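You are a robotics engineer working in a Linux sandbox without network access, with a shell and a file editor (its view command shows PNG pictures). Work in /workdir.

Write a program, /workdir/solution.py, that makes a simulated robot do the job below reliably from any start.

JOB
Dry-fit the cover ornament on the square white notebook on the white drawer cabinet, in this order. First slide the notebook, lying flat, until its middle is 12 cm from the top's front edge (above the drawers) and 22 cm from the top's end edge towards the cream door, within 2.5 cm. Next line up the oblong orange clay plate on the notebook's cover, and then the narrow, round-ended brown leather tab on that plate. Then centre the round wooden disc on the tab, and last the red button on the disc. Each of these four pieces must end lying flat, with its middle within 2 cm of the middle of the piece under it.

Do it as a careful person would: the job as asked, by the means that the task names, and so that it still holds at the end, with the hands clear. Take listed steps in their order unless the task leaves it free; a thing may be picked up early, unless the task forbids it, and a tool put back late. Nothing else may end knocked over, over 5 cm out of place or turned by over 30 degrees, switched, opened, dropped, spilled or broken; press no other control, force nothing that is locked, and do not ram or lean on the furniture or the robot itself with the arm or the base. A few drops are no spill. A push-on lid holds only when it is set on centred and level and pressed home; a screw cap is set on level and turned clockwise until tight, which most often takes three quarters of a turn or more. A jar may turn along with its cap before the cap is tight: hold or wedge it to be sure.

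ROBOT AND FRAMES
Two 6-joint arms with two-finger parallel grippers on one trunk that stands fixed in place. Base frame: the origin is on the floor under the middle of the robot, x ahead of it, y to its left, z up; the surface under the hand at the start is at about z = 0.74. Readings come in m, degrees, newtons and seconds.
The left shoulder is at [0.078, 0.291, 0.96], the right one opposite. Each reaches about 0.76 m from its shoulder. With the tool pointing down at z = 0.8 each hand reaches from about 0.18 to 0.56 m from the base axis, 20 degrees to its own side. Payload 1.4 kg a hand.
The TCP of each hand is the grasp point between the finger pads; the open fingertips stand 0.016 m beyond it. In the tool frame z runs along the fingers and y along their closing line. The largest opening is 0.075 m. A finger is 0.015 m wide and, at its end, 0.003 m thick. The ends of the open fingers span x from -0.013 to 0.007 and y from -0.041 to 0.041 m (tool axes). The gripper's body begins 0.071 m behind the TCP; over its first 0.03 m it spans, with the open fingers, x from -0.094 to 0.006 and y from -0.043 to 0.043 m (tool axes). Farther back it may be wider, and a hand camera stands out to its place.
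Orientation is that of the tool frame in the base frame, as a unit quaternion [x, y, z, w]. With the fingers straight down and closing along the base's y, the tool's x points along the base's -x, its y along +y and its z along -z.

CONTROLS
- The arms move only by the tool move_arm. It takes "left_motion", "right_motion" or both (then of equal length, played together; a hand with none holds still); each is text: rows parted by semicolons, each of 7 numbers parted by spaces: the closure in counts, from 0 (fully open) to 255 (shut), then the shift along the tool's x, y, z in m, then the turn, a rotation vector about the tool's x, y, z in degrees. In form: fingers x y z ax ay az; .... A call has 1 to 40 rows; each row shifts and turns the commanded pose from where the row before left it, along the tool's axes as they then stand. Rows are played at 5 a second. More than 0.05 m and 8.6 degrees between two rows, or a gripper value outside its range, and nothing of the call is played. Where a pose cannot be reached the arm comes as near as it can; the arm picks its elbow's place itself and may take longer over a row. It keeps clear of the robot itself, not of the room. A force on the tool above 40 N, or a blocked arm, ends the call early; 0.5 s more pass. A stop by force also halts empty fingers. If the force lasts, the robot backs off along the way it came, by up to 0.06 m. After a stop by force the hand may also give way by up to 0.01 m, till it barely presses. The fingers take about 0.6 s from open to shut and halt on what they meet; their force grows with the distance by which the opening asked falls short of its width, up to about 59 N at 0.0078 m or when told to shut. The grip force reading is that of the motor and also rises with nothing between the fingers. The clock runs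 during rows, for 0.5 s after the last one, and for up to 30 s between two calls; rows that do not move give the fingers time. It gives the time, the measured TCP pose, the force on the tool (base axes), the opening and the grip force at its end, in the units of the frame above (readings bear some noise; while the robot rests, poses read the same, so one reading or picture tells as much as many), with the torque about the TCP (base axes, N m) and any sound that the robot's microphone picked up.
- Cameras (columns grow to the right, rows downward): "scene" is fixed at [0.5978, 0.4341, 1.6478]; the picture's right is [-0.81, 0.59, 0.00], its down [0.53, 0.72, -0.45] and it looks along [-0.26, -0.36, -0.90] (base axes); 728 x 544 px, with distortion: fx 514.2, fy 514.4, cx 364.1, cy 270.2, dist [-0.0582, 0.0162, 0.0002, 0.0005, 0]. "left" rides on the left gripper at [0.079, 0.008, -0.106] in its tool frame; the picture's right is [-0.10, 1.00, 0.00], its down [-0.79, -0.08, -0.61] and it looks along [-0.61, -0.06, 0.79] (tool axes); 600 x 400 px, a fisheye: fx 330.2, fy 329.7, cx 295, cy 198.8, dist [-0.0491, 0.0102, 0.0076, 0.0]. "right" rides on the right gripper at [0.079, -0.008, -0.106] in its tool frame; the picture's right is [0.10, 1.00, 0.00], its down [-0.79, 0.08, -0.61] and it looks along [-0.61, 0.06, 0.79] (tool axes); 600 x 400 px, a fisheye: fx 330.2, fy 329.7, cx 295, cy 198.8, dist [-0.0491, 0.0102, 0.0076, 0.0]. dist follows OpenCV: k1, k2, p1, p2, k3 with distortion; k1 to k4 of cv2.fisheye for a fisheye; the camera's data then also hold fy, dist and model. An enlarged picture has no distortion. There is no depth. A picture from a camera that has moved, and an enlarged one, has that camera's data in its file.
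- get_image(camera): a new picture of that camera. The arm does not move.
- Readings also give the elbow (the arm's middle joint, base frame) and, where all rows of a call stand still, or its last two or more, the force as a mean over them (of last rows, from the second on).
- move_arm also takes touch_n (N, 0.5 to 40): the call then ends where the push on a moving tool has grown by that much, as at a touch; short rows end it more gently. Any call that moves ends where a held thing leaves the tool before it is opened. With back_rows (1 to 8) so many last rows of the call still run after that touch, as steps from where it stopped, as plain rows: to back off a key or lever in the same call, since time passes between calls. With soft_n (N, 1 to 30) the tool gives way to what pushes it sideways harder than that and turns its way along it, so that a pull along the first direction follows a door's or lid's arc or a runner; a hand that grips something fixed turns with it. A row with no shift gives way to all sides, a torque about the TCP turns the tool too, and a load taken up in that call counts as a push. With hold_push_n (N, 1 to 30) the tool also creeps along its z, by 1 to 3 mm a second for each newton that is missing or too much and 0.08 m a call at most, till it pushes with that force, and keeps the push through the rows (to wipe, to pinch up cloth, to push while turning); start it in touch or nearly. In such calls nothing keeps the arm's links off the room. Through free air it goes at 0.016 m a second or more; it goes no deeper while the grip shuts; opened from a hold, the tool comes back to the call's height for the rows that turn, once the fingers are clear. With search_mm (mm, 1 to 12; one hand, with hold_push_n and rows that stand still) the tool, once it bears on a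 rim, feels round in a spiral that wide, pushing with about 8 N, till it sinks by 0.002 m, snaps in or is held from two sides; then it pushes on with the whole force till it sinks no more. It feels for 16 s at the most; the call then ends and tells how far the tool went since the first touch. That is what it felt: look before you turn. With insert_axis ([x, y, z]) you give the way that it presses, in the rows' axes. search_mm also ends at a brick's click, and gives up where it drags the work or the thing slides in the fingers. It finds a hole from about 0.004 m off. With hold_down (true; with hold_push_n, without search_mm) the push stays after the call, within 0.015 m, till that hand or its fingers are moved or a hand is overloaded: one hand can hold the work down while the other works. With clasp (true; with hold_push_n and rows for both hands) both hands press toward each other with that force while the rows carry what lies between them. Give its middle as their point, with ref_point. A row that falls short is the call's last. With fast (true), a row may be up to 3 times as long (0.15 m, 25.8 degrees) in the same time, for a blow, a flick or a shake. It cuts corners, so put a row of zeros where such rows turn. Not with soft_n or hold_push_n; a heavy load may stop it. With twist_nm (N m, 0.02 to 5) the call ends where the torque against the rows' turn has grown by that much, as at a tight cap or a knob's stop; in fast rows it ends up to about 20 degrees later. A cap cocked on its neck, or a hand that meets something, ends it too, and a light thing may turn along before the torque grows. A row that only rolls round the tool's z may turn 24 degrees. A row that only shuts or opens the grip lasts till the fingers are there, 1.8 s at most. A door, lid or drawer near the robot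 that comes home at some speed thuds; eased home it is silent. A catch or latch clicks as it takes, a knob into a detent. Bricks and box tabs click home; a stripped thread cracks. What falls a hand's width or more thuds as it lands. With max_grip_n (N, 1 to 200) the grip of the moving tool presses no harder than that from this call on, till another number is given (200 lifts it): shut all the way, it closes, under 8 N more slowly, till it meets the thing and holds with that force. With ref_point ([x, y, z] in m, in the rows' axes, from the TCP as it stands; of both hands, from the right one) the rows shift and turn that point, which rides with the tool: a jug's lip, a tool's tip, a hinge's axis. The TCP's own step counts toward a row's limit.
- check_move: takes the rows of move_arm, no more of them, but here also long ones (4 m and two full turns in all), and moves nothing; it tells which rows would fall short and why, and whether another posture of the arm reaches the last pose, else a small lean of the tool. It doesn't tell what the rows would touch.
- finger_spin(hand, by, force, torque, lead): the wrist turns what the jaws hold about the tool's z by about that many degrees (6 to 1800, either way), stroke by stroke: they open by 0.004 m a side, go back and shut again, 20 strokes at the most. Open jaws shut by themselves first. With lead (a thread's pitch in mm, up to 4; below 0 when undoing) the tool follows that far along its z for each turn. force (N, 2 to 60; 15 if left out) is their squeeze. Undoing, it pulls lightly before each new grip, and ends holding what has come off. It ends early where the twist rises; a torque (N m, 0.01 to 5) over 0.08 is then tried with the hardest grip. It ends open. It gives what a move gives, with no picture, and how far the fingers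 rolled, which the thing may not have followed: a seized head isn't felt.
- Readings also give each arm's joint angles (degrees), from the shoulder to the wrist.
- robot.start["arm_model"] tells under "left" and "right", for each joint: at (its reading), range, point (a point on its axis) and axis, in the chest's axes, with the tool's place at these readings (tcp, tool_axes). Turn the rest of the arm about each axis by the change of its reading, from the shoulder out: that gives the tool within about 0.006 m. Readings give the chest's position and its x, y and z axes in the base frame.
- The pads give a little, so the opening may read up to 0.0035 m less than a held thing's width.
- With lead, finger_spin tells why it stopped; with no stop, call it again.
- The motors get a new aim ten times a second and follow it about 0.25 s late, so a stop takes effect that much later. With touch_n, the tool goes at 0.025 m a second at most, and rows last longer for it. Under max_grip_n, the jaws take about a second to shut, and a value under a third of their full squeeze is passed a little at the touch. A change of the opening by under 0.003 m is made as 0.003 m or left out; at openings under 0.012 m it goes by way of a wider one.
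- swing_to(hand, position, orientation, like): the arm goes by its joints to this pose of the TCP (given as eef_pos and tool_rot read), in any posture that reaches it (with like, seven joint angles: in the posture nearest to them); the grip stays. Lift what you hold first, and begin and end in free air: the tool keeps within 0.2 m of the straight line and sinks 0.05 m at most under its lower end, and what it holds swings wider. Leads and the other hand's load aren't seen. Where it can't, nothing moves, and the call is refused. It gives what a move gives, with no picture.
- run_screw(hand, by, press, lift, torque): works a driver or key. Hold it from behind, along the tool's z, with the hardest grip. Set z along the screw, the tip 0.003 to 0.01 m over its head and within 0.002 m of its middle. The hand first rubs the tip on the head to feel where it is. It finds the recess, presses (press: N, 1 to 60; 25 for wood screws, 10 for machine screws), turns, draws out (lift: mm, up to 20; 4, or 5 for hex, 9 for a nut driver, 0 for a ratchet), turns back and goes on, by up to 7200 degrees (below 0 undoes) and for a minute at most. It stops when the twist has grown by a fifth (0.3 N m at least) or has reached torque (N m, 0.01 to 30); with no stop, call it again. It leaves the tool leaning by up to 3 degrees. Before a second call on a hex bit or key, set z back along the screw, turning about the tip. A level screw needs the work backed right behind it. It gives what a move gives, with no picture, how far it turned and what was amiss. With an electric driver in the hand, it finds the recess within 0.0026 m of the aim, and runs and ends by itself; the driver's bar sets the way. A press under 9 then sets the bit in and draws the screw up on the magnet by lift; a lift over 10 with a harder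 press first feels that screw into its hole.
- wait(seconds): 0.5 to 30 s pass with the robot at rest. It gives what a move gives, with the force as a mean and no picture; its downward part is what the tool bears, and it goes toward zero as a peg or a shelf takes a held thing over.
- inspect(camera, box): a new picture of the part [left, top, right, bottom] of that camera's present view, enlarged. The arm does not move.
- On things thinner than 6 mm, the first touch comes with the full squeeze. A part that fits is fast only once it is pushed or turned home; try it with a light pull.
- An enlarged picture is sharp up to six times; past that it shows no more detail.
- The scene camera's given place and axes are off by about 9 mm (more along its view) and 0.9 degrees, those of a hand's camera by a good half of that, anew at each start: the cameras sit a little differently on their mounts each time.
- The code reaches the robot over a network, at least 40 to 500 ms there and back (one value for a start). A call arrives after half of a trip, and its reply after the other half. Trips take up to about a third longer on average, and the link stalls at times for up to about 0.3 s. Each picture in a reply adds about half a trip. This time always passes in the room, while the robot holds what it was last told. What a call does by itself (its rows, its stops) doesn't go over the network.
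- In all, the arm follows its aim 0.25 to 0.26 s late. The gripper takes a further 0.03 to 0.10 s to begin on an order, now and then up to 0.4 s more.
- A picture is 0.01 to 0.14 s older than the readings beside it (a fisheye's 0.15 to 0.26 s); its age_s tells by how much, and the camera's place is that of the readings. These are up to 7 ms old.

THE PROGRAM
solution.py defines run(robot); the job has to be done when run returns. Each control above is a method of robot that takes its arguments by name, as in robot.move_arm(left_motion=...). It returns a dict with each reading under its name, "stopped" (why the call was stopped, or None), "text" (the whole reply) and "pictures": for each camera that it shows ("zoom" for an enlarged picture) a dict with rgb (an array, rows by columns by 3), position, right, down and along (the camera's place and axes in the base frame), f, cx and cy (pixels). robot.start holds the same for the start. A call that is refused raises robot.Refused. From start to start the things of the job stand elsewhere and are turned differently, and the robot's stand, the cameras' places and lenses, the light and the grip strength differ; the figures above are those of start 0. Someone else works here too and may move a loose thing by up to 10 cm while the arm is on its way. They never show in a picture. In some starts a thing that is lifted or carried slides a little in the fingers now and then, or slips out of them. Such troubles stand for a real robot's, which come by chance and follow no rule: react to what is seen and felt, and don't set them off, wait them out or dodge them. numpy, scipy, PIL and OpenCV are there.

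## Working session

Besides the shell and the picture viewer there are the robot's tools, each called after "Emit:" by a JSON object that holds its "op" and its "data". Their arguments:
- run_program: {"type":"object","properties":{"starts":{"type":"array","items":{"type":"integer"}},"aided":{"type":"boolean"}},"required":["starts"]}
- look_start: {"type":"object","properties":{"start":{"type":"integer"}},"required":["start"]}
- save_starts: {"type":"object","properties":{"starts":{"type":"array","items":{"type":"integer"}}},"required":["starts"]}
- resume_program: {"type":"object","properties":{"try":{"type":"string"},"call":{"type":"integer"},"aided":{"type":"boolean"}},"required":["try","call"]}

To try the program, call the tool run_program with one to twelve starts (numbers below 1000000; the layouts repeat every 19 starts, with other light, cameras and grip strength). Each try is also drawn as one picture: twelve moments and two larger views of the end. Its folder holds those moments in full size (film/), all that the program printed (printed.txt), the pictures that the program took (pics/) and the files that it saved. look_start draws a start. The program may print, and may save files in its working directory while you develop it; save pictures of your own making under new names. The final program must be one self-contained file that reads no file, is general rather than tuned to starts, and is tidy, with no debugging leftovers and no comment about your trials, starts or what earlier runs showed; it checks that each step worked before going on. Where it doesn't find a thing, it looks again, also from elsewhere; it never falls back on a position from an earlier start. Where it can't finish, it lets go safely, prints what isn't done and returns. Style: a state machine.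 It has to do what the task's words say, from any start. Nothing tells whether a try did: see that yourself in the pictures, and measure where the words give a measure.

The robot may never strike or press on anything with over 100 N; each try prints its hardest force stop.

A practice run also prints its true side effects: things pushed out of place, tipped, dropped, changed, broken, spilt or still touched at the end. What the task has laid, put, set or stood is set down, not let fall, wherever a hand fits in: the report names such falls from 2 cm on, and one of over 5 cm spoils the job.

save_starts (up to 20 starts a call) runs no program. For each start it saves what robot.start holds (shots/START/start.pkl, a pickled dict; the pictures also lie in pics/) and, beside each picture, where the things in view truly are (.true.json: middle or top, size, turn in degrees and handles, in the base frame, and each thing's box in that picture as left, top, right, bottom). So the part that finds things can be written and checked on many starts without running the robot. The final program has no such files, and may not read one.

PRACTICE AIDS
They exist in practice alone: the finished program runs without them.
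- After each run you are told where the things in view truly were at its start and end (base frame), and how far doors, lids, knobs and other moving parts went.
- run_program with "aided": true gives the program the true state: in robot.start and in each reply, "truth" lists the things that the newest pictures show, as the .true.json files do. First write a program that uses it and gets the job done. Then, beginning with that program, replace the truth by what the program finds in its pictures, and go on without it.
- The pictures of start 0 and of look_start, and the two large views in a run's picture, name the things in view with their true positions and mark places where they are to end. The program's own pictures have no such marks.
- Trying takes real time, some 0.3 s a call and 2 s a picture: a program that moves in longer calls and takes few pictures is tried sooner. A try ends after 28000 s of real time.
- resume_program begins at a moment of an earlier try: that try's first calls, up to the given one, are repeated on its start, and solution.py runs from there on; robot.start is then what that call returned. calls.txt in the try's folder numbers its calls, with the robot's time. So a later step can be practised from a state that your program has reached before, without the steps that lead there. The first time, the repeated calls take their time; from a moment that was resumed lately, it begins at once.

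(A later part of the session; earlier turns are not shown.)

```bash
cd /workdir/dev && cat p1_base.py && cat p4_job.py
```

```text
"""Dry-fit the cover ornament: slide the notebook to its place, then stack the four pieces on it.

World  finds the things by their outlines and keeps one estimate of where they lie and of how far
       each camera, and with it each hand, is from where it is read.
Arm    moves one soft-jointed arm in that corrected frame and finds surfaces by touch.
Job    is the state machine; every step is checked by sight or feel before the next one begins.
"""
from collections import Counter, namedtuple
from enum import Enum, auto
from itertools import product

import cv2
import numpy as np
from scipy.spatial.transform import Rotation

# The job. Lengths are in metres and angles in radians, unless a name says degrees.
TOP_Z = 0.74
FROM_FRONT_EDGE, FROM_END_EDGE = 0.12, 0.22
EDGE_INSET = 0.004  # from above, the front edge shows this far inside the top
STACK = ("notebook", "plate", "tab", "disc", "button")
PIECES = STACK[1:]
SIDES = ("left", "right")

# A thing is a flat prism with rounded corners. It looks the same when turned by `symmetry_deg`
# (0: round). `hue` and `value` bound its colour, taken relative to the white of the cabinet.
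Shape = namedtuple("Shape", "length width radius height symmetry_deg hue value")
SHAPES = {
    "notebook": Shape(0.160, 0.160, 0.002, 0.020, 90, None, (0.55, 2.0)),
    "plate": Shape(0.0686, 0.0486, 0.003, 0.008, 180, (7, 27), (0.40, 2.0)),
    "tab": Shape(0.080, 0.032, 0.012, 0.002, 180, (8, 21), (0.10, 0.90)),
    "disc": Shape(0.0506, 0.0506, 0.0253, 0.008, 0, (22, 48), (0.42, 2.0)),
    "button": Shape(0.0294, 0.0294, 0.0147, 0.005, 0, (-12, 6), (0.30, 2.0)),
    "corner": Shape(0.30, 0.30, 0.0, 0.0, 360, None, (0.55, 2.0)),  # of front edge and end edge
}

# The gripper, in tool axes.
MAX_GAP = 0.075
TIP = np.array([0.003, 0.0, 0.016])  # between the ends of the fingers, where a thing is pinched
APEX = np.array([0.006, 0.0022, 0.016])  # a finger's point; its y counts from the pad
UP = np.array([0.0, 0.0, 1.0])


def earlier(name):
    """The things that are to lie under this one, from the lowest up."""
    return STACK[:STACK.index(name)] if name in STACK else ()


def later(name):
    """The things that are to lie on this one, from the highest down."""
    return STACK[:STACK.index(name):-1]


# ---------------------------------------------------------------------------------------------
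# Geometry
# ---------------------------------------------------------------------------------------------
def rot(vector):
    return cv2.Rodrigues(np.array(vector, float))[0]


def rotvec(matrix):
    return Rotation.from_matrix(matrix).as_rotvec()


def turn(yaw):
    """The matrix that turns plane vectors by yaw."""
    c, s = np.cos(yaw), np.sin(yaw)
    return np.array([[c, -s], [s, c]])


def heading(yaw):
    return turn(yaw)[:, 0]


def wrap(angle, period):
    return (angle + period / 2) % period - period / 2


def ramp(value, low, high):
    """0 at low, 1 at high, straight between them."""
    return np.clip((value - low) / (high - low), 0.0, 1.0)


def overlap(span, other):
    return max(span[0], other[0]) < min(span[1], other[1])


def hand_axes(yaw, tilt):
    """Tool axes with a level closing line: the fingers point down, tilted towards yaw."""
    return rot(yaw * UP) @ rot([0.0, -tilt, 0.0]) @ np.diag([-1.0, 1.0, -1.0])


def outline(name):
    """Points round a thing in its own plane axes, and the outward normal at each."""
    shape = SHAPES[name]
    if name == "corner":
        run = np.linspace(0.01, shape.length, 30)[:, None]
        return (np.vstack([run * [0, -1], run * [1, 0]]),
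                np.repeat([[-1.0, 0.0], [0.0, 1.0]], len(run), axis=0))
    step = np.clip(shape.length / 22, 0.0025, 0.006)
    half = np.array([shape.length, shape.width]) / 2 - shape.radius
    points, normals = [], []
    for k, sign in enumerate([(1, 1), (-1, 1), (-1, -1), (1, -1)]):
        count = int(shape.radius * np.pi / 2 / step)
        for i in range(count):
            normals.append(heading((k + (i + 0.5) / count) * np.pi / 2))
            points.append(half * sign + shape.radius * normals[-1])
        normal, along = turn((k + 1) * np.pi / 2).T
        count = int(2 * half[k % 2] / step)
        for i in range(count):
            normals.append(normal)
            points.append(half * sign + shape.radius * normal
                          + along * 2 * half[k % 2] * (i + 0.5) / count)
    return np.array(points), np.array(normals)


OUTLINES = {name: outline(name) for name in SHAPES}


def placed_outline(name, pose):
    """The outline of a thing at pose (x, y, z of its underside, yaw), in base axes."""
    points, normals = OUTLINES[name]
    turned = turn(pose[3] if SHAPES[name].symmetry_deg else 0.0).T
    return points @ turned + pose[:2], normals @ turned


def distance_to(name, pose, points):
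    """How far plane points lie outside a thing's footprint; negative inside it."""
    shape = SHAPES[name]
    half = np.array([shape.length, shape.width]) / 2 - shape.radius
    excess = np.abs((points - pose[:2]) @ turn(pose[3])) - half
    return (np.linalg.norm(np.maximum(excess, 0), axis=-1)
            + np.minimum(excess.max(axis=-1), 0) - shape.radius)


def outward(name, pose, point):
    """The way that leads from a plane point straight out of, or away from, a thing's footprint."""
    ahead, behind = (distance_to(name, pose, point + s * np.eye(2)) for s in (0.004, -0.004))
    return heading(np.arctan2(*(ahead - behind)[::-1]))


def clearance(name, pose, places, other, other_pose):
    """The room between two things, for each of the places that the first one's middle may take."""
    points = placed_outline(other, other_pose)[0] - (places - pose[:2])[..., None, :]
    return np.minimum(distance_to(name, pose, points).min(axis=-1),
                      distance_to(other, other_pose, places))


def grid_round(middle, half, step):
    xs, ys = (step * np.arange(-round(h / step), round(h / step) + 1) for h in half)
    return middle + np.stack(np.meshgrid(xs, ys, indexing="ij"), axis=-1)


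# ---------------------------------------------------------------------------------------------
# The job
# ---------------------------------------------------------------------------------------------
# Where to look from: the hand, its fingertips' place, and its yaw and tilt in degrees.
VIEWPOINTS = (
    ("right", (0.36, -0.19, 0.92), 0, 0),
    ("left", (0.45, 0.04, 0.91), 50, 5),
    ("left", (0.42, 0.14, 0.91), -50, 0),
    ("left", (0.34, 0.10, 0.92), 0, 0),
    ("right", (0.42, -0.04, 0.90), 20, 10),
    ("scene", None, 0, 0),
    ("right", (0.30, -0.10, 0.91), 0, 0),
    ("right", (0.44, -0.14, 0.90), 0, 10),
    ("left", (0.43, 0.00, 0.90), -20, 10),
    ("right", (0.40, -0.18, 0.92), 60, 0),
    ("left", (0.46, 0.20, 0.91), 0, 10),
    ("left", (0.30, 0.22, 0.91), 20, 0),
    ("left", (0.44, 0.12, 0.90), 80, 0),
)
MOST_TRIES, MOST_SURVEYS, MOST_INSPECTIONS = 9, 6, 45
GOOD_ENOUGH = 0.017  # a step that has been done is taken up again only beyond this
HOVER = 0.014
STROKE = 0.11  # the longest slide between two looks
SWEEP = 0.06  # the stroke that takes a leaning piece off the notebook's edge
FINGER_ROOM = 0.007  # between an open finger and the piece, where nothing is in the way

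# How to get at a thing: the hand's yaw at the thing and at the goal, its opening, the place of the
# fingertips from the thing's middle, their push in newtons if they slide it, the arm and its tilt.
Plan = namedtuple("Plan", "yaw end_yaw gap offset push arm tilt", defaults=(0.0, None, None))


class State(Enum):
    SURVEY = auto()
    CHOOSE = auto()
    INSPECT = auto()
    SLIDE = auto()
    APPROACH = auto()
    GRASP = auto()
    MISSED = auto()
    CARRY = auto()
    PLACE = auto()
    CHECK = auto()
    FINISH = auto()
    GIVE_UP = auto()
    END = auto()


class Job:
    """Each state is the method of its name, which returns the next state."""

    def __init__(self, robot):
        self.robot, self.world = robot, World()
        self.arms = {side: Arm(robot, self.world, side) for side in SIDES}
        self.arm = self.arms["right"]
        self.done, self.tries = set(), Counter()
        self.ground = []  # outline points of where the things have lain, and so of free room
        self.subject = None  # the thing that is being moved
        self.spot = None  # where it goes, if that isn't its place in the stack
        self.plan = None
        self.inspected = None  # the subject and the arm, if that arm has just had a close look
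        self.blind = []  # the places, arms and yaws of plans from which the subject didn't show
        self.origin = None  # where the piece in the hand was taken from
        self.hold = None  # that piece's underside in tool axes, and its yaw from the hand's

    def run(self):
        state = State.SURVEY
        while state is not State.END:
            try:
                state = getattr(self, state.name.lower())()
            except self.robot.Refused as refusal:
                print(f"Refused: {refusal}")
                state = State.END if state is State.GIVE_UP else State.GIVE_UP

    # ----- States -----
    def survey(self):
        """Looks from one viewpoint after another till every thing has been found."""
        self.tries["survey"] += 1
        if self.tries["survey"] > MOST_SURVEYS:
            return State.GIVE_UP
        views = []
        for side, tip, yaw, tilt in VIEWPOINTS:
            arm = self.arms.get(side)
            if arm and (self.unsure() or arm.mount is None):
                self.use(arm).set_gap(MAX_GAP)
                arm.travel(np.array(tip), hand_axes(*np.radians([yaw, tilt])))
                views.append(arm.view())
                self.world.observe(views[-1], self.unsure())
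            elif self.unsure():
                self.arm.park()
                picture = self.robot.get_image(camera=side)["pictures"][side]
                self.world.observe(View(picture, side), self.unsure())
        self.world.find_leaning(views)
        return State.CHOOSE

    def choose(self):
        """Takes up the first step that doesn't hold. Nothing is touched without a close look."""
        inspected, self.inspected = self.inspected, None
        if any(name not in self.world.known for name in SHAPES):
            return State.SURVEY
        self.ground += [placed_outline(name, self.world[name])[0] for name in STACK]
        step = next((name for name in STACK if not self.holds(name)), None)
        self.done = set(earlier(step) if step else STACK)
        if step is None:
            return State.FINISH
        action = self.prepare(step)
        if action is State.GIVE_UP or self.tries[step] >= MOST_TRIES:
            return State.GIVE_UP
        if inspected != (self.subject, self.plan.arm):
            return State.INSPECT
        self.tries[step] += 1
        return action

    def inspect(self):
        """Brings the planned hand over the subject and looks at it."""
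        self.tries["inspect"] += 1
        if self.tries["inspect"] > MOST_INSPECTIONS:
            return State.GIVE_UP
        self.use(self.plan.arm)
        if self.overlook(self.plan.yaw, []):
            self.inspected = self.subject, self.arm
        else:
            self.blind.append((self.world[self.subject][:2], self.arm, self.plan.yaw))
        return State.CHOOSE

    def slide(self):
        """Presses the fingertips on the subject, or down behind it, and draws it along."""
        name, plan, world = self.subject, self.plan, self.world
        self.arm.set_gap(plan.gap)
        place, surface = world[name][:2] + plan.offset, world.upper_face(name)
        axes, crest = hand_axes(plan.yaw, plan.tilt), self.crest(name)
        self.arm.go(np.append(place, crest + 2 * HOVER), axes)
        self.arm.settle(np.append(place, crest + HOVER), axes)
        landed = -0.01 < self.arm.lower(place, surface) < crest - surface + 0.01
        shift = landed * self.stroke(plan)
        if landed:
            self.arm.drag(shift, plan.push)
        for moved in (name, *world.riders(name)):
            world.shift(moved, shift, sigma=0.01 + 0.15 * np.linalg.norm(shift))
        self.arm.rise(crest + 0.04)
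        return State.CHECK

    def approach(self):
        """Brings the open fingers just over the piece, which must still lie where it was seen."""
        name, world = self.subject, self.world
        self.arm.set_gap(self.plan.gap)
        self.arm.go(*self.grasp_pose(2 * HOVER))
        for _ in range(3):
            before = world[name]
            self.arm.settle(*self.grasp_pose(HOVER))
            seen = name in world.observe(self.arm.view(), [name]) or name in world.leaning
            if not seen:
                self.blind.append((before[:2], self.arm, self.plan.yaw))
            if not seen or self.has_moved(before):
                self.arm.rise(self.arm.lowest + 0.04)
                return State.CHOOSE if seen else State.CHECK
            if np.linalg.norm((self.grasp_pose(HOVER)[0] - self.arm.tip)[:2]) < 0.002:
                break
        return State.GRASP

    def grasp(self):
        """Sets the fingertips down beside the piece, closes them and checks their opening."""
        name, arm = self.subject, self.arm
        self.origin = self.world[name]
        raised = self.crest(name) - self.world.upper_face(name)
        stacked = name in ("disc", "button") and name in self.world.riders("plate")
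        least = 0.002 if stacked else -0.012  # any deeper, the piece under it would be caught too
        if arm.lower(self.grasp_pose(0.0)[0][:2], self.origin[2], least) < raised + 0.012:
            arm.set_gap(0.0)
            if abs(arm.gap + 0.001 - SHAPES[name].width) < 0.004:
                point = arm.axes.T @ (np.append(self.origin[:2], arm.lowest) - arm.tip)
                self.hold = point * [1, 0, 1], 0.0
                self.origin[2] = arm.lowest
                self.world.forget(name)
                return State.CARRY
            self.release(self.plan.gap)
        self.world.shift(name, np.zeros(2), sigma=0.005)
        arm.rise(self.origin[2] + raised + 0.05)
        return State.MISSED

    def missed(self):
        """Looks at a piece that wasn't caught. It escapes to the side where its middle was."""
        if self.overlook(self.arm.yaw, self.done):
            escape = (self.world[self.subject] - self.origin)[:2] @ heading(self.plan.yaw)
            if 0.004 < abs(escape) < 0.04:
                self.arm.lead += 0.003 * np.sign(escape)
        return State.CHOOSE

    def carry(self):
        """Takes the piece low over the cabinet to just above its target, and lines it up there."""
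        arm, world = self.arm, self.world
        under = earlier(self.subject)[-1] if self.spot is None else None
        height = max(world.upper_face("notebook") + 0.018, self.origin[2] + HOVER,
                     self.target()[2] + 0.006)
        arm.rise(height)
        seen = set()
        for pose in self.carrying_poses(height, lambda: under in seen or under is None):
< truncated lines 349-474 >
...name != step
        if aside:
            self.spot = self.free_spot(name, step, way)
        elif name == "notebook":
            self.spot = way[len(way) // 2]
        if name in PIECES:
            if not aside or self.spot is not None:
                self.plan = self.best_plan(self.grasps())
            if self.plan:
                return State.APPROACH
            self.spot = self.free_spot(name, step, way, drawn=True)
        if self.spot is not None:
            self.plan = self.best_plan(self.presses())
        return State.SLIDE

    def neighbours(self, name):
        """The things that a thing may run into: neither under it nor on it."""
        world = self.world
        return [other for other in STACK if other != name and other not in world.riders(name)
                and world.upper_face(other) > world[name][2] + 0.001]

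    def crest(self, name):
        """How high a thing's upper face may be, should it lean on what it touches."""
        world, pose = self.world, self.world[name]
        return max([world.upper_face(name)] + [
            world.upper_face(other) + SHAPES[name].height for other in self.neighbours(name)
            if name in PIECES and clearance(name, pose, pose[:2], other, world[other]) < 0.005])

    def route(self):
        """Points along the notebook's way, which bends at its middle point to pass the pieces."""
        pose, goal = self.world["notebook"], self.goal("notebook")[:2]
        bends = grid_round((pose[:2] + goal) / 2, np.abs(pose[:2] - goal) / 2 + 0.02, 0.015)
        bends = np.vstack([goal, bends.reshape(-1, 2)])[:, None]
        shares = np.linspace(0, 1, 7)[:, None]
        ways = np.hstack([pose[:2] + shares * (bends - pose[:2]),
                          bends + shares[1:] * (goal - bends)])
        steps = np.linalg.norm(np.diff(ways, axis=1), axis=2)
        cost = steps.sum(axis=1) + 0.04 * (np.arange(len(ways)) > 0)
        for other in self.neighbours("notebook"):
            room = clearance("notebook", pose, ways[:, 1:], other, self.world[other])
            cost += (steps * np.square(np.maximum(0.025 - room, 0) / 0.012)).sum(axis=1)
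        return ways[cost.argmin()]

    def free_spot(self, name, step, way, drawn=False):
        """The nearest place for a piece that is clear of the others and of a step's way. If it is
        to be drawn there, it meets nothing, and one that is on the notebook stays on it."""
        world, pose = self.world, self.world[name]
        places = grid_round(pose[:2], (0.2, 0.2), 0.008).reshape(-1, 2)
        others = set(STACK) - {name, *world.riders(name)}
        if drawn and name in world.riders("notebook"):
            places = places[distance_to("notebook", world["notebook"], places) < -0.012]
            others, margin = others - {"notebook"}, 0.014
        else:
            (xs, ys), margin = np.vstack(self.ground).T, 0.025
            places = places[(world.inside_top(places) > 0.05) & (places[:, 0] < xs.max() - margin)
                            & (places[:, 1] > ys.min() + margin)]
        distance = np.linalg.norm(places - pose[:2], axis=1)
        free, cost = distance > 0.02, distance + 0.4 * places[:, 0]
        lines = pose[:2] + np.linspace(0, 1, 6)[:, None, None] * (places - pose[:2])
        for other in others:
            room = clearance(name, pose, lines if drawn else lines[-1:], other, world[other])
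            free &= (room[-1] > 0.004) & (room.min(axis=0) > np.minimum(room[0] - 0.003, 0.005))
            cost += 12 * np.maximum(margin - room[-1], 0)
        for place in way if step != name else ():
            free &= clearance(name, pose, places, step, np.append(place, world[step][2:])) > margin
        return places[free][cost[free].argmin()] if free.any() else None

    def grasps(self):
        """Ways to pinch the subject, each as a penalty and a plan that still lacks arm and tilt."""
        name, world = self.subject, self.world
        pose, goal, shape = world[name], self.target(), SHAPES[name]
        period = self.yaw_period(name)
        yaws = pose[3] + np.pi * np.arange(2) if period else np.radians(np.arange(-90, 91, 15))
        end_yaws = wrap(goal[3] + np.arange(0, 2 * np.pi, period), 2 * np.pi) if period else [None]
        lean = world.leaning.get(name)
        for yaw, end_yaw in product(wrap(yaws, 2 * np.pi), end_yaws):
            sideways = heading(yaw + np.pi / 2)
            if lean is None:
                rooms = [self.finger_room(yaw, sign * sideways) for sign in (-1, 1)]
                if min(rooms) >= 0.0015:
                    yield (4000 * (FINGER_ROOM - min(rooms)),
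                           Plan(yaw, end_yaw, shape.width + sum(rooms),
                                sideways * (rooms[1] - rooms[0]) / 2))
            elif abs(sideways @ lean.downhill) < 0.5:  # only across its slope is it level
                yield (60 * abs(sideways @ lean.downhill) - 5 * heading(yaw) @ lean.downhill,
                       Plan(yaw, end_yaw, shape.width + 3 * FINGER_ROOM, np.zeros(2)))

    def finger_room(self, yaw, side):
        """How far from this side of the subject a finger can stand on the top, touching nothing."""
        name, world = self.subject, self.world
        pose = world[name]
        edge = pose[:2] + side * SHAPES[name].width / 2
        for room in np.arange(FINGER_ROOM, 0.001, -0.001):
            finger = edge + side * room + np.outer([-0.008, 0.0, 0.014], heading(yaw))
            heights = {other: world.upper_face(other) - pose[2] for other in self.neighbours(name)}
            if world.inside_top(finger[1]) > 0.002 and all(
                    distance_to(other, world[other], finger).min() > room + 0.003 + 0.2 * height
                    for other, height in heights.items() if height > SHAPES[name].height / 3):
                return room
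        return 0.0

    def presses(self):
        """Ways to set the fingertips on the subject, beside whatever lies on it or next to it."""
        name, world, width = self.subject, self.world, SHAPES[self.subject].width
        if name in PIECES:
            backs, gaps, push = (0, 0.15), (width / 4,), 8
        else:
            backs, gaps, push = (0, 0.1, 0.2, 0.3), (0.04, MAX_GAP), 20 + self.tries[name]
        for yaw, back, gap in product(np.radians(range(-90, 91, 10)), backs, gaps):
            plan = Plan(yaw, yaw, gap, -back * width * heading(yaw), push)
            tips = self.fingertips(plan)
            if all(distance_to(other, world[other], tips).min() > 0.005
                   for other in world.riders(name)):
                fingers = np.vstack([tips, tips + 0.014 * heading(yaw)])
                room = min([0.008] + [distance_to(other, world[other], fingers).min()
                                      for other in self.neighbours(name)])
                stroke = np.linalg.norm(self.stroke(plan))
                yield 20 * (back + gap) - 120 * stroke - 2000 * room, plan

    def sweeps(self, lean):
        """Ways to set the fingertips on the notebook, behind a piece that leans on its edge."""
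        name, pose = self.subject, self.world[self.subject]
        extent = ((pose[:2] - placed_outline(name, pose)[0]) @ lean.downhill).max()
        for yaw in np.radians(range(-90, 91, 10)):
            along = heading(yaw) @ lean.downhill
            behind = extent + 0.011 + 0.005 * along
            yield -25 * abs(along), Plan(yaw, yaw, 0.012, -behind * lean.downhill, push=3)

    def fingertips(self, plan):
        return (self.world[self.subject][:2] + plan.offset
                + np.outer([-0.5, 0.5], plan.gap * heading(plan.yaw + np.pi / 2)))

    def stroke(self, plan):
        """The next shift towards the spot. Fingertips that slip on the notebook must stay on it."""
        pose = self.world[self.subject]
        distance = np.linalg.norm(self.spot - pose[:2])
        way = (self.spot - pose[:2]) / distance
        for length in min(distance, STROKE) * np.arange(1.0, 0.2, -0.1):
            slipped = self.fingertips(plan) + (0.008 + 0.55 * length) * way
            if self.subject in PIECES or distance_to(self.subject, pose, slipped).max() < 0:
                break
        return length * way

    def best_plan(self, options):
        """The option that an arm reaches at both ends, with little tilt and a straight wrist."""
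        pose, goal, candidates = self.world[self.subject], self.target(), []
        for penalty, plan in options:
            for arm in self.arms.values():
                end_yaw = arm.bearing(goal) if plan.end_yaw is None else plan.end_yaw
                askew = abs(plan.yaw - arm.bearing(pose)) + abs(end_yaw - arm.bearing(goal))
                cost = penalty + 6 * askew + 8 * abs(end_yaw - plan.yaw) + 3 * (arm is not self.arm)
                cost += 20 * sum(arm is tried and abs(plan.yaw - yaw) < 0.6 and
                                 np.linalg.norm(pose[:2] - place) < 0.02
                                 for place, tried, yaw in self.blind)
                for tilt in range(0, 36, 5):
                    chosen = plan._replace(arm=arm, tilt=np.radians(tilt), end_yaw=end_yaw)
                    candidates.append((cost + tilt, chosen))
        for _, plan in sorted(candidates, key=lambda candidate: candidate[0]):
            if all(plan.arm.reaches(np.append(end[:2] + plan.offset, end[2] + 0.04),
                                    hand_axes(yaw, plan.tilt))
                   for end, yaw in ((pose, plan.yaw), (goal, plan.end_yaw))):
                return plan
        return None

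    # ----- Looks -----
    def use(self, arm):
        """Makes this arm the working one, with the other out of its way."""
        for other in self.arms.values():
            if other is not arm:
                other.park()
        self.arm = arm
        return arm

    def overlook(self, yaw, others):
        """Looks at the subject from a hand's breadth above it; if that fails, it counts as lost."""
        name, world, views = self.subject, self.world, []
        self.arm.set_gap(MAX_GAP)
        for twist, distance in ((0.0, 0.09), (-0.45, 0.11)):
            axes = hand_axes(yaw + twist, self.plan.tilt)
            spot = np.append(world[name][:2] - 0.03 * heading(yaw + twist), world.upper_face(name))
            self.arm.travel(spot - distance * axes[:, 2], axes)
            views.append(self.arm.view())
            if name in world.observe(views[-1], [name, *others]):
                return True
        if not world.riders(name) and name not in world.leaning:
            world.forget(name)
            world.find_leaning(views)
        return name in world.known

    def has_moved(self, before):
        change, symmetry = self.world[self.subject] - before, SHAPES[self.subject].symmetry_deg
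        return (np.linalg.norm(change[:2]) > 0.015
                or (symmetry and abs(wrap(change[3], np.radians(symmetry))) > 0.15))

    def measure_notebook(self, wanted):
        """Looks at the notebook together with both edges of the top, from two sides."""
        arm, seen = self.use(self.arms["left"]), set()
        arm.set_gap(MAX_GAP)
        for inset, yaw in (((0.12, -0.24), 45), ((0.10, -0.11), -45)):
            corner = self.world["corner"]
            arm.travel(np.append(corner[:2] + turn(corner[3]) @ inset, 0.91),
                       hand_axes(corner[3] + np.radians(yaw), 0.0))
            seen |= self.world.observe(arm.view(), wanted)
        return seen

    def look_holding(self, under):
        """Sees how the piece sits in the fingers, and what lies about."""
        name, arm, world = self.subject, self.arm, self.world
        if not self.holding():
            return set()
        view = arm.view()
        found = world.find_near(view, name, self.carried_pose(), held=True)
        if found is not None and found.pose[2] < arm.lowest + 0.004:  # it can't have slid upwards
            self.hold = arm.axes.T @ (found.pose[:3] - arm.tip), found.pose[3] - arm.yaw
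        view.hide(name, self.carried_pose(), world[arm.side])
        return world.observe(view, [under] if under in PIECES else [])

    # ----- Handling -----
    def grasp_pose(self, above):
        """The fingertips' pose over the subject, `above` its upper face."""
        pose, plan, period = self.world[self.subject], self.plan, self.yaw_period(self.subject)
        yaw = plan.yaw + (wrap(pose[3] - plan.yaw, np.pi) if period else 0.0)
        place = pose[:2] + plan.offset + plan.arm.lead * heading(yaw)
        return np.append(place, self.crest(self.subject) + above), hand_axes(yaw, plan.tilt)

    def place_pose(self, above):
        """The fingertips' pose that has the held piece lined up `above` its target."""
        goal, plan, period = self.target(), self.plan, self.yaw_period(self.subject)
        point, twist = self.hold
        yaw = plan.end_yaw + (wrap(goal[3] - twist - plan.end_yaw, period) if period else 0.0)
        axes = hand_axes(yaw, plan.tilt)
        return np.append(goal[:2] - (axes @ point)[:2], goal[2] + above), axes

    def carrying_poses(self, height, target_seen):
        """The way to the target: beside it, where the camera sees past the fingers, and over it."""
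        tip, axes = self.place_pose(HOVER)
        ahead, sideways = turn(self.plan.end_yaw).T
        ahead = ahead * (-0.04 if self.subject == "plate" else 0.01)
        near = np.copysign(0.07, sideways @ (self.arm.tip - tip)[:2]) * sideways
        above = max(2 * HOVER, height - self.target()[2])
        if np.linalg.norm((self.arm.tip - tip)[:2]) > 0.08:
            yield np.append(tip[:2] + ahead + near, height + 0.003), axes
        self.arm.rise(self.target()[2] + above)
        yield self.place_pose(above)
        for aside in (-near, near):
            if not target_seen():
                yield np.append(tip[:2] + ahead + aside, self.target()[2] + above), axes
                yield self.place_pose(above)

    def carried_pose(self):
        point, twist = self.hold
        return np.append(self.arm.tip + self.arm.axes @ point, self.arm.yaw + twist)

    def holding(self):
        return self.arm.gap > SHAPES[self.subject].width / 2

    def release(self, gap):
        self.hold = None
        self.arm.ease()
        self.arm.set_gap(gap)

    def lost_hold(self):
        """The piece has left the fingers: it is looked for under them."""
        pose = self.carried_pose()
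        pose[2] = self.world.resting_height(self.subject, pose[:2])
        self.world.put(self.subject, pose, sigma=0.025)
        self.hold = None
        self.arm.rise(self.arm.lowest + 0.03)
        return State.CHECK

    def put_back(self, missing):
        """The stack isn't as it was: the piece goes back to where it came from."""
        self.world.forget(missing)
        self.spot, self.plan = self.origin[:2], self.plan._replace(end_yaw=self.plan.yaw)
        self.origin = self.carried_pose() - [0.0, 0.0, HOVER, 0.0]
        return State.CARRY


def run(robot):
    Job(robot).run()
```

```bash
cd /workdir/dev && sed -n 188,330p p4_job.py
```

```text
    def carry(self):
        """Takes the piece low over the cabinet to just above its target, and lines it up there."""
        arm, world = self.arm, self.world
        under = earlier(self.subject)[-1] if self.spot is None else None
        height = max(world.upper_face("notebook") + 0.018, self.origin[2] + HOVER,
                     self.target()[2] + 0.006)
        arm.rise(height)
        seen = set()
        for pose in self.carrying_poses(height, lambda: under in seen or under is None):
            if not self.holding():
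                return self.lost_hold()
            arm.go(*pose)
            seen |= self.look_holding(under)
        for _ in range(4):
            if not self.holding():
                return self.lost_hold()
            if under and not (under in seen and all(map(self.holds, self.done))):
                return self.put_back(None if under in seen else under)
            arm.settle(*self.place_pose(HOVER))
            self.look_holding(under)
            if np.linalg.norm((self.place_pose(HOVER)[0] - arm.tip)[:2]) < 0.003:
                break
        return State.PLACE

    def place(self):
        """Lowers the piece till it bears, lets go and rises."""
        if not self.holding():
            return self.lost_hold()
        surface = self.target()[2]
        self.arm.lower(self.place_pose(0.0)[0][:2], surface)
        for name in self.done & set(PIECES):
            self.world.loosen(name, [0.002, 0.002, 0.0, 0.03])
        pose = self.carried_pose()
        self.world.put(self.subject, [*pose[:2], surface, pose[3]], sigma=0.006)
        self.release(self.arm.gap + 0.012)
        self.arm.rise(surface + 0.05)
        return State.CHECK

    def check(self):
        """Looks at what has just been handled, and at the rest of the stack."""
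        if self.subject != "notebook":
            self.overlook(self.arm.yaw, self.done)
        elif self.subject not in self.measure_notebook([self.subject]):
            self.world.forget(self.subject)
        return State.CHOOSE

    def finish(self):
        """Checks the whole job once more and takes the hands away."""
        seen = self.measure_notebook(STACK)
        if "button" not in seen:
            self.world.forget("button")
        if not all(map(self.holds, STACK)):
            return State.CHOOSE
        self.arm.park()
        print("Done: the notebook is in its place, with plate, tab, disc and button stacked on it.")
        return State.END

    def give_up(self):
        """Sets down what the hand holds, takes the hands away and says what isn't done."""
        lost = [name for name in SHAPES if name not in self.world.known]
        undone = [name for name in STACK if not self.holds(name)]
        print(f"Not done: {', '.join(undone)} not in place."
              + (f" Not found: {', '.join(lost)}." if lost else ""))
        if self.hold is not None:
            place = self.arm.tip[:2]
            self.arm.lower(place, self.world.resting_height(self.subject, place))
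            self.release(self.arm.gap + 0.009)
        self.arm.park()
        return State.END

    # ----- Goals -----
    def goal(self, name):
        """The pose in which a thing is to end; its yaw counts up to its symmetry."""
        world = self.world
        if name == "notebook":
            corner = world["corner"]
            place = corner[:2] + turn(corner[3]) @ [FROM_FRONT_EDGE - EDGE_INSET, -FROM_END_EDGE]
            return np.array([*place, TOP_Z, world[name][3]])
        under = earlier(name)[-1]
        return world[under] + [0.0, 0.0, SHAPES[under].height, 0.0]

    def target(self):
        """The pose to which the subject is going."""
        if self.spot is None:
            return self.goal(self.subject)
        return np.array([*self.spot, self.world.resting_height(self.subject, self.spot),
                         self.world[self.subject][3]])

    def yaw_period(self, name):
        """The turns that leave a piece lined up with the thing under it; 0 for any."""
        return {"plate": np.pi / 2, "tab": np.pi}.get(name, 0.0)

    def holds(self, name):
        """Whether a step's result is there. The demand eases with each try, within the job's."""
        before = earlier(name)[-1] if name in PIECES else "corner"
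        if not {name, before} <= self.world.known.keys() - self.world.leaning.keys():
            return False
        error, period = self.world[name] - self.goal(name), self.yaw_period(name)
        limit = GOOD_ENOUGH if name in self.done else min(0.009 + 0.002 * self.tries[name], 0.015)
        return (np.linalg.norm(error[:2]) < limit
                and (not period or abs(wrap(error[3], period)) < 15 * limit))

    def unsure(self):
        """The things still to be found. White on white has to be seen twice."""
        return [name for name in SHAPES
                if self.world.known.get(name, 0) < (1 if name in PIECES else 2)]

    # ----- Plans -----
    def prepare(self, step):
        """Sets subject, spot and plan for a step, or for clearing its way; returns the move."""
        world = self.world
        way = self.route() if step == "notebook" else self.goal(step)[None, :2]
        blockers = [name for name in later(step) if name not in world.riders(step)
                    and clearance(step, self.goal(step), way, name, world[name]).min() < -0.004]
        if step in world.riders("notebook"):  # a stack that has shifted is taken down first
            blockers = world.riders(step)[:1] or blockers
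        crowd = [name for name in later(step)
                 if clearance(step, world[step], world[step][:2], name, world[name]) < 0.02]
        for name in blockers or (step, *crowd):
            self.subject, self.spot, self.plan = name, None, None
            move = self.plan_move(step, way)
            if self.plan:
                return move
        return State.GIVE_UP

    def plan_move(self, step, way):
        """Pinches the subject if it can, else slides it. One that leans is first laid flat."""
        name, lean = self.subject, self.world.leaning.get(self.subject)
        if lean and lean.support == "notebook":
            self.spot = self.world[name][:2] + SWEEP * lean.downhill
            if self.world.inside_top(self.spot) > 0.01:
                self.plan = self.best_plan(self.sweeps(lean))
            if self.plan:
                return State.SLIDE
        aside = lean or name != step
        if aside:
            self.spot = self.free_spot(name, step, way)
        elif name == "notebook":
            self.spot = way[len(way) // 2]
        if name in PIECES:
            if not aside or self.spot is not None:
                self.plan = self.best_plan(self.grasps())
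            if self.plan:
```

```bash
cd /workdir/dev && cat lk.py why.py seq.py bench.py build.sh; ls ../runs | tail -30
```

```text
import pickle,sys,time
exec(open('/workdir/dev/p1_base.py').read()+open('/workdir/dev/p2_vision.py').read())
sys.path.insert(0,'/workdir/dev')
from sheet import sheet
np.set_printoptions(precision=1,suppress=True,linewidth=200)
def load(run):
    import glob
    return pickle.load(open(glob.glob(f'/workdir/runs/{run}*/looks.pkl')[0],'rb'))
def mk(e):
    pic=dict(e['pic']); pic['rgb']=cv2.imdecode(pic['rgb'],1)
    v=View(pic,e['camera'],e['pivot']); v.centre=e['centre'].copy()
    w=World(); w.mean=e['mean'].copy(); w.cov=e['cov'].copy(); w.known=dict(e['known'])
    return v,w
def draw(e,v,seen,off=None,scale=1,crop=None):
    out=cv2.resize(v.picture['rgb'],None,fx=scale,fy=scale,interpolation=cv2.INTER_CUBIC)
    col={'notebook':(0,200,0),'plate':(0,255,255),'tab':(0,0,255),'disc':(0,255,0),'button':(255,255,0),'corner':(0,0,255)}
    for n,px in seen.items():
        for u in px: cv2.circle(out,(int(((u[0]+.5)*scale-.5)*16),int(((u[1]+.5)*scale-.5)*16)),20,col[n],-1,cv2.LINE_AA,4)
    if crop is not None:
        c=np.clip(np.array(crop)*scale,[200,150],np.array(out.shape[1::-1])-[200,150]).astype(int); out=out[c[1]-150:c[1]+150,c[0]-200:c[0]+200]
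    return out
if __name__=='__main__':
    ims=[];lb=[]
    opts=[a for a in sys.argv[1:] if '=' in a]; O=dict(a.split('=') for a in opts)
    for a in sys.argv[1:]:
        if '=' in a: continue
        run,idx=a.split(':'); L=load(run)
        for i in map(int,idx.split(',')):
            e=L[i]; v,w=mk(e); crop=None
            if 'crop' in O:
                p=e['after'][w.slot[O['crop']]]; crop=v.project(p[:3],e['after'][w.slot[v.camera]])
            ims.append(draw(e,v,{} if 'raw' in O else {n:s[1] for n,s in e['seen'].items()},scale=float(O.get('z',1)),crop=crop)); lb.append(f"{run} {i} {e['state']}")
    sheet(ims,lb,cols=int(O.get('cols',3 if 'crop' not in O else 4)),scale=float(O.get('s',.85 if 'crop' not in O else 1)))
from lk import *
_r=World.refine
def r2(s,view,name,guess,held=False):
    if name!=NAME: return _r(s,view,name,guess,held)
    rec=[]; m0=view.marks
    def m(*a):
        r=m0(*a); rec.append((a,r)); return r
    view.marks=m; f=_r(s,view,name,guess,held); view.marks=m0
    if guess is None: print('   no guess'); return f
    a,(mk_,ins)=rec[-1]
    e=np.abs(view.misfit(name,mk_,a[1],a[2])) if len(mk_.index) else np.array([])
    px=view.project(np.insert(placed_outline(name,a[1])[0]*.8+.2*a[1][:2],2,a[1][2]+SHAPES[name].height,axis=1),a[2])[None]
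    print('   guess-prior',(guess-(E['held'][1] if held else s[name]))[:2]*1000,'in sight',ins,'of',len(OUTLINES[name][0]),'marks',len(mk_.index),'good',(e<1.3).sum(),'ok' if f else 'REJ','hue',np.percentile(sample(view.hue,px),[15,50,85]),'val',100*np.percentile(sample(view.value,px),[15,50,85]))
    global SEEN; SEEN={name:mk_.pixels}
    return f
World.refine=r2
NAME=sys.argv[1]; ims=[]; lb=[]
for a in sys.argv[2:]:
    run,idx=a.split(':'); L=load(run)
    for i in map(int,idx.split(',')):
        E=e=L[i]; v,w=mk(e); print(run,i,e['state']); SEEN={}
        if e['held']:
            n,p=e['held']; w.find_near(v,n,p,held=True); v.hide(n,p,w[v.camera])
        w.observe(v,e['wanted']); ims.append(draw(e,v,SEEN)); lb.append(f'{run} {i}')
sheet(ims[:12],lb,cols=3,scale=.85)
from lk import *
name=sys.argv[1]
for a in sys.argv[2:]:
    run,idx=a.split(':'); L=load(run)
    for i in map(int,idx.split(',')):
        e=L[i]; v,w=mk(e)
        r=w.observe(v,e['wanted'])
        t=e['truth'].get(name); n=e['truth'].get('notebook')
        print(run,i,e['state'],'seen' if name in r else 'MISS',w.leaning.get(name), '' if t is None else 'rel err %s tilt %.0f'%((w[name][:2]-w['notebook'][:2]-t[:2]+n[:2])*1000,t[4]))
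from lk import *
import glob,collections,multiprocessing as mp
cv2.setNumThreads(1)
_f=World.fuse
def f2(s,v,sg): s._sg=sg; return _f(s,v,sg)
World.fuse=f2
def one(d):
    L=pickle.load(open(d,'rb')); C=collections.Counter(); notes=[]; run=d.split('/')[-2].replace('_start','_start')
    for i,e in enumerate(L):
        v,w=mk(e); before=dict(w.known); m0=w.mean.copy()
        if e['held']:
            n,p=e['held']; f=w.find_near(v,n,p,held=True); C['held '+n[:3]+(' ok' if f else ' MISS')]+=1; f or notes.append(f'{run}:{i} held {n}')
            v.hide(n,p,w[v.camera])
        r=w.observe(v,e['wanted'])
        for n in r:
            C['seen '+n[:3]]+=1; C['sure']+=bool(w._sg[n].sure)
            if n in e['truth']:
                err=np.linalg.norm(w[n][:2]-e['truth'][n][:2])
                if err>(.022 if '010_start5' not in d else .06): C['WRONG']+=1; notes.append(f'{run}:{i} wrong {n} {err*1000:.0f}')
                elif before.get(n,0)>0 and w.known.get(n)==1 and np.linalg.norm(m0[w.slot[n]][:2]-e['truth'][n][:2])<.012: C['reset']+=1
        for n in w._sg:
            if n not in r: C['drop '+n[:3]]+=1; notes.append(f'{run}:{i} drop {n}')
        for n in e['wanted']:
            if n not in r and e['state'] not in('survey',): C['miss '+n[:3]]+=1; notes.append(f'{run}:{i} miss {n} {e["state"]}')
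    return C,notes
if __name__=='__main__':
    ds=sorted(sum((glob.glob(f'/workdir/runs/{a}*/looks.pkl') for a in sys.argv[1:]),[]))
    with mp.Pool(2) as p: R=p.map(one,ds,1)
    C=sum((r[0] for r in R),collections.Counter()); print(', '.join(f'{k} {v}' for k,v in sorted(C.items())))
    N=sum((r[1] for r in R),[]); open('/tmp/notes.txt','w').write('\n'.join(N)); print('; '.join([n for n in N if 'wrong' in n][:20]))
#!/bin/bash
cd /workdir/dev
cat p1_base.py p2_vision.py p3_arm.py p4_job.py > /workdir/dev/final.py
if [ "$1" = dev ]; then cat final.py devlog.py > /workdir/solution.py; elif [ "$1" = drops ]; then cat final.py devlog.py drops.py > /workdir/solution.py; else cp final.py /workdir/solution.py; fi
python3 -m py_compile /workdir/solution.py && wc -l final.py && awk 'length>100{print "long line " FNR}' final.py
021_start20
022_start20
023_start3
023_start4
024_start3
024_start7
025_start7
025_start8
026_start7
026_start8
027_start13
027_start9
028_start22
028_start23
028_start24
028_start25
028_start26
028_start27
029_start28
029_start29
029_start30
029_start31
029_start32
029_start33
030_start34
030_start35
030_start36
030_start37
030_start38
030_start39
```

```bash
cd /workdir/dev && python3 lk.py 030_start37:29,30,19,28,2,9 && grep -n "LOOK" ../runs/030_start37/dev.txt | sed -n 15,36p | cut -c1-260
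```

```text
75:  LOOK 14 call 79 right 0.2s not57[470,-35,4d] pla70[412,-220,0d] tab54[392,-292,0d] dis60[522,-214] | drop [] missed [] off [-0.8 -0.6 -2.1] [-2.5  3.6  1.9] 
88:  LOOK 15 call 91 right 0.2s not71[470,-35,4d] tab34[392,-292,0d] dis46[523,-213] but18[398,117] | drop [] missed [] off [ 0.9 -6.6 -3.6] [-3.7  3.2  1.7] hold [-1.2  0.   1.6] -1
91:  LOOK 16 call 95 right 0.2s not54[470,-35,4d] dis60[523,-213] but36[398,117] | drop [] missed [] off [ 0.6 -9.3 -5.2] [-4.1  3.   1.6] hold [-1.4  0.1  1.8] -1
94:  LOOK 17 call 99 right 0.3s not64[470,-35,4d] dis60[523,-212] but36[398,117] | drop [] missed [] off [ 0.5 -9.9 -5. ] [-4.   2.9  1.7] hold [-1.5  0.6  2.1] -1
109:  LOOK 18 call 113 right 0.3s not85[471,-35,4d] pla70[469,-36,4d] tab37[393,-290,0d] dis60[524,-211] but36[399,118] | drop [] missed [] off [ 2.2 -9.5 -5.4] [-3.8  2.8  1.9] 
115:  LOOK 19 call 118 right 0.3s not73*[471,-46,6d] pla70[468,-36,5d] tab53[395,-291,0d] dis59[525,-212] | drop [] missed [] off [ 0.8  6.6 -2.2] [-2.8  3.1  1.8] 
122:  LOOK 20 call 124 right 0.3s pla62[468,-36,5d] tab51[394,-291,0d] | drop ['notebook'] missed [] off [ 1.7  5.1 -2.1] [-2.   2.8  1.9] 
124:  LOOK 21 call 127 right 0.2s not57[470,-46,6d] pla60[468,-36,5d] tab51[394,-291,0d] | drop [] missed [] off [ 1.8  4.3 -1.4] [-2.   3.2  1.7] 
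142:  LOOK 22 call 142 right 0.4s not86*[471,-36,5d] pla49[469,-34,4d] tab53[455,-171,2d] dis34[525,-211] but36[398,117] | drop [] missed [] off [ 1.3 -3.7 -4.3] [-3.4  3.1  2.1] 
146:  LOOK 23 call 145 right 0.3s not67[471,-36,5d] pla61[469,-34,5d] tab53[455,-172,3d] dis43[525,-211] but28[397,117] | drop [] missed [] off [ 0.9 -1.9 -4.3] [-3.1  3.2  2.5] 
152:  LOOK 24 call 150 right 0.3s pla69[469,-34,5d] tab52[455,-173,3d] dis25[524,-212] | drop ['notebook'] missed [] off [ 0.8 -1.5 -3.8] [-2.5  3.2  2.7] 
165:  LOOK 25 call 162 right 0.2s not56[470,-35,5d] pla70*[468,-34,5d] dis60[525,-212] | drop [] missed [] off [ 0.8 -5.8 -3.8] [-3.1  3.3  2.3] hold [0.2 0.1 0.2] -0
168:  LOOK 26 call 166 right 0.8s not57[470,-35,5d] pla40[468,-35,5d] dis60[525,-211] but36[397,118] | drop [] missed [] off [ 1.  -8.5 -4.5] [-3.9  2.9  2.2] hold [ 0.8 -0.2 -0.9] -0
171:  LOOK 27 call 170 right 0.8s not64[470,-35,5d] pla42[468,-35,5d] dis60[525,-211] but36[397,118] | drop [] missed [] off [ 0.6 -9.1 -4.6] [-3.9  2.8  2.2] hold [ 0.8 -0.2 -0.9] -0
184:  LOOK 28 call 182 right 0.3s not84[471,-34,5d] pla50[468,-35,5d] tab52[467,-36,4d] dis60[525,-210] but36[398,119] | drop [] missed [] off [ 1.5 -9.2 -5.2] [-3.8  2.7  2.3] 
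190:  LOOK 29 call 187 right 0.5s not71*[472,-39,4d] pla29[468,-34,4d] tab41[467,-37,4d] dis60[525,-211] cor31*[348,219,-0d] | drop [] missed [] off [-0.2  5.8 -3.1] [-3.   3.6  1.8] 
196:  LOOK 30 call 192 right 0.6s not89*[471,-34,5d] pla50[468,-35,4d] tab54[467,-36,4d] dis60[524,-211] but36[398,119] cor37*[344,184,0d] | drop [] missed [] off [ 1.5 -6.7 -3. ] [-3.6  2.8  2. ] 
202:  LOOK 31 call 197 right 0.6s pla28[468,-34,4d] tab40[467,-36,4d] dis60[524,-212] but26[398,119] cor31*[345,219,0d] | drop ['notebook'] missed [] off [ 0.2  3.2 -3.6] [-2.2  3.5  2.1] 
208:  LOOK 32 call 202 right 0.9s not90[470,-34,4d] pla50[468,-35,4d] tab54[467,-36,4d] dis60[524,-212] but36[398,119] cor37*[345,184,0d] | drop [] missed [] off [ 1.6 -7.4 -3.1] [-3.8  2.9  1.9] 
214:  LOOK 33 call 207 right 0.8s not73*[472,-40,4d] pla28[468,-34,4d] tab39[467,-36,3d] dis60[524,-212] but24[398,118] cor31*[347,215,-0d] | drop [] missed [] off [ 0.1  4.  -2.1] [-2.8  4.   1.8] 
220:  LOOK 34 call 212 right 0.9s not91*[470,-34,4d] pla50[468,-35,4d] tab52[467,-36,3d] dis60[524,-212] but36[398,118] cor37*[345,183,0d] | drop [] missed [] off [ 1.5 -6.  -2.2] [-3.9  2.9  1.7] 
226:  LOOK 35 call 217 right 0.7s not69*[472,-40,4d] dis60[524,-213] but24[399,118] cor31*[347,208,-0d] | drop ['plate'] missed [] off [ 0.5  3.9 -2.1] [-2.9  4.6  1.7] 
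```

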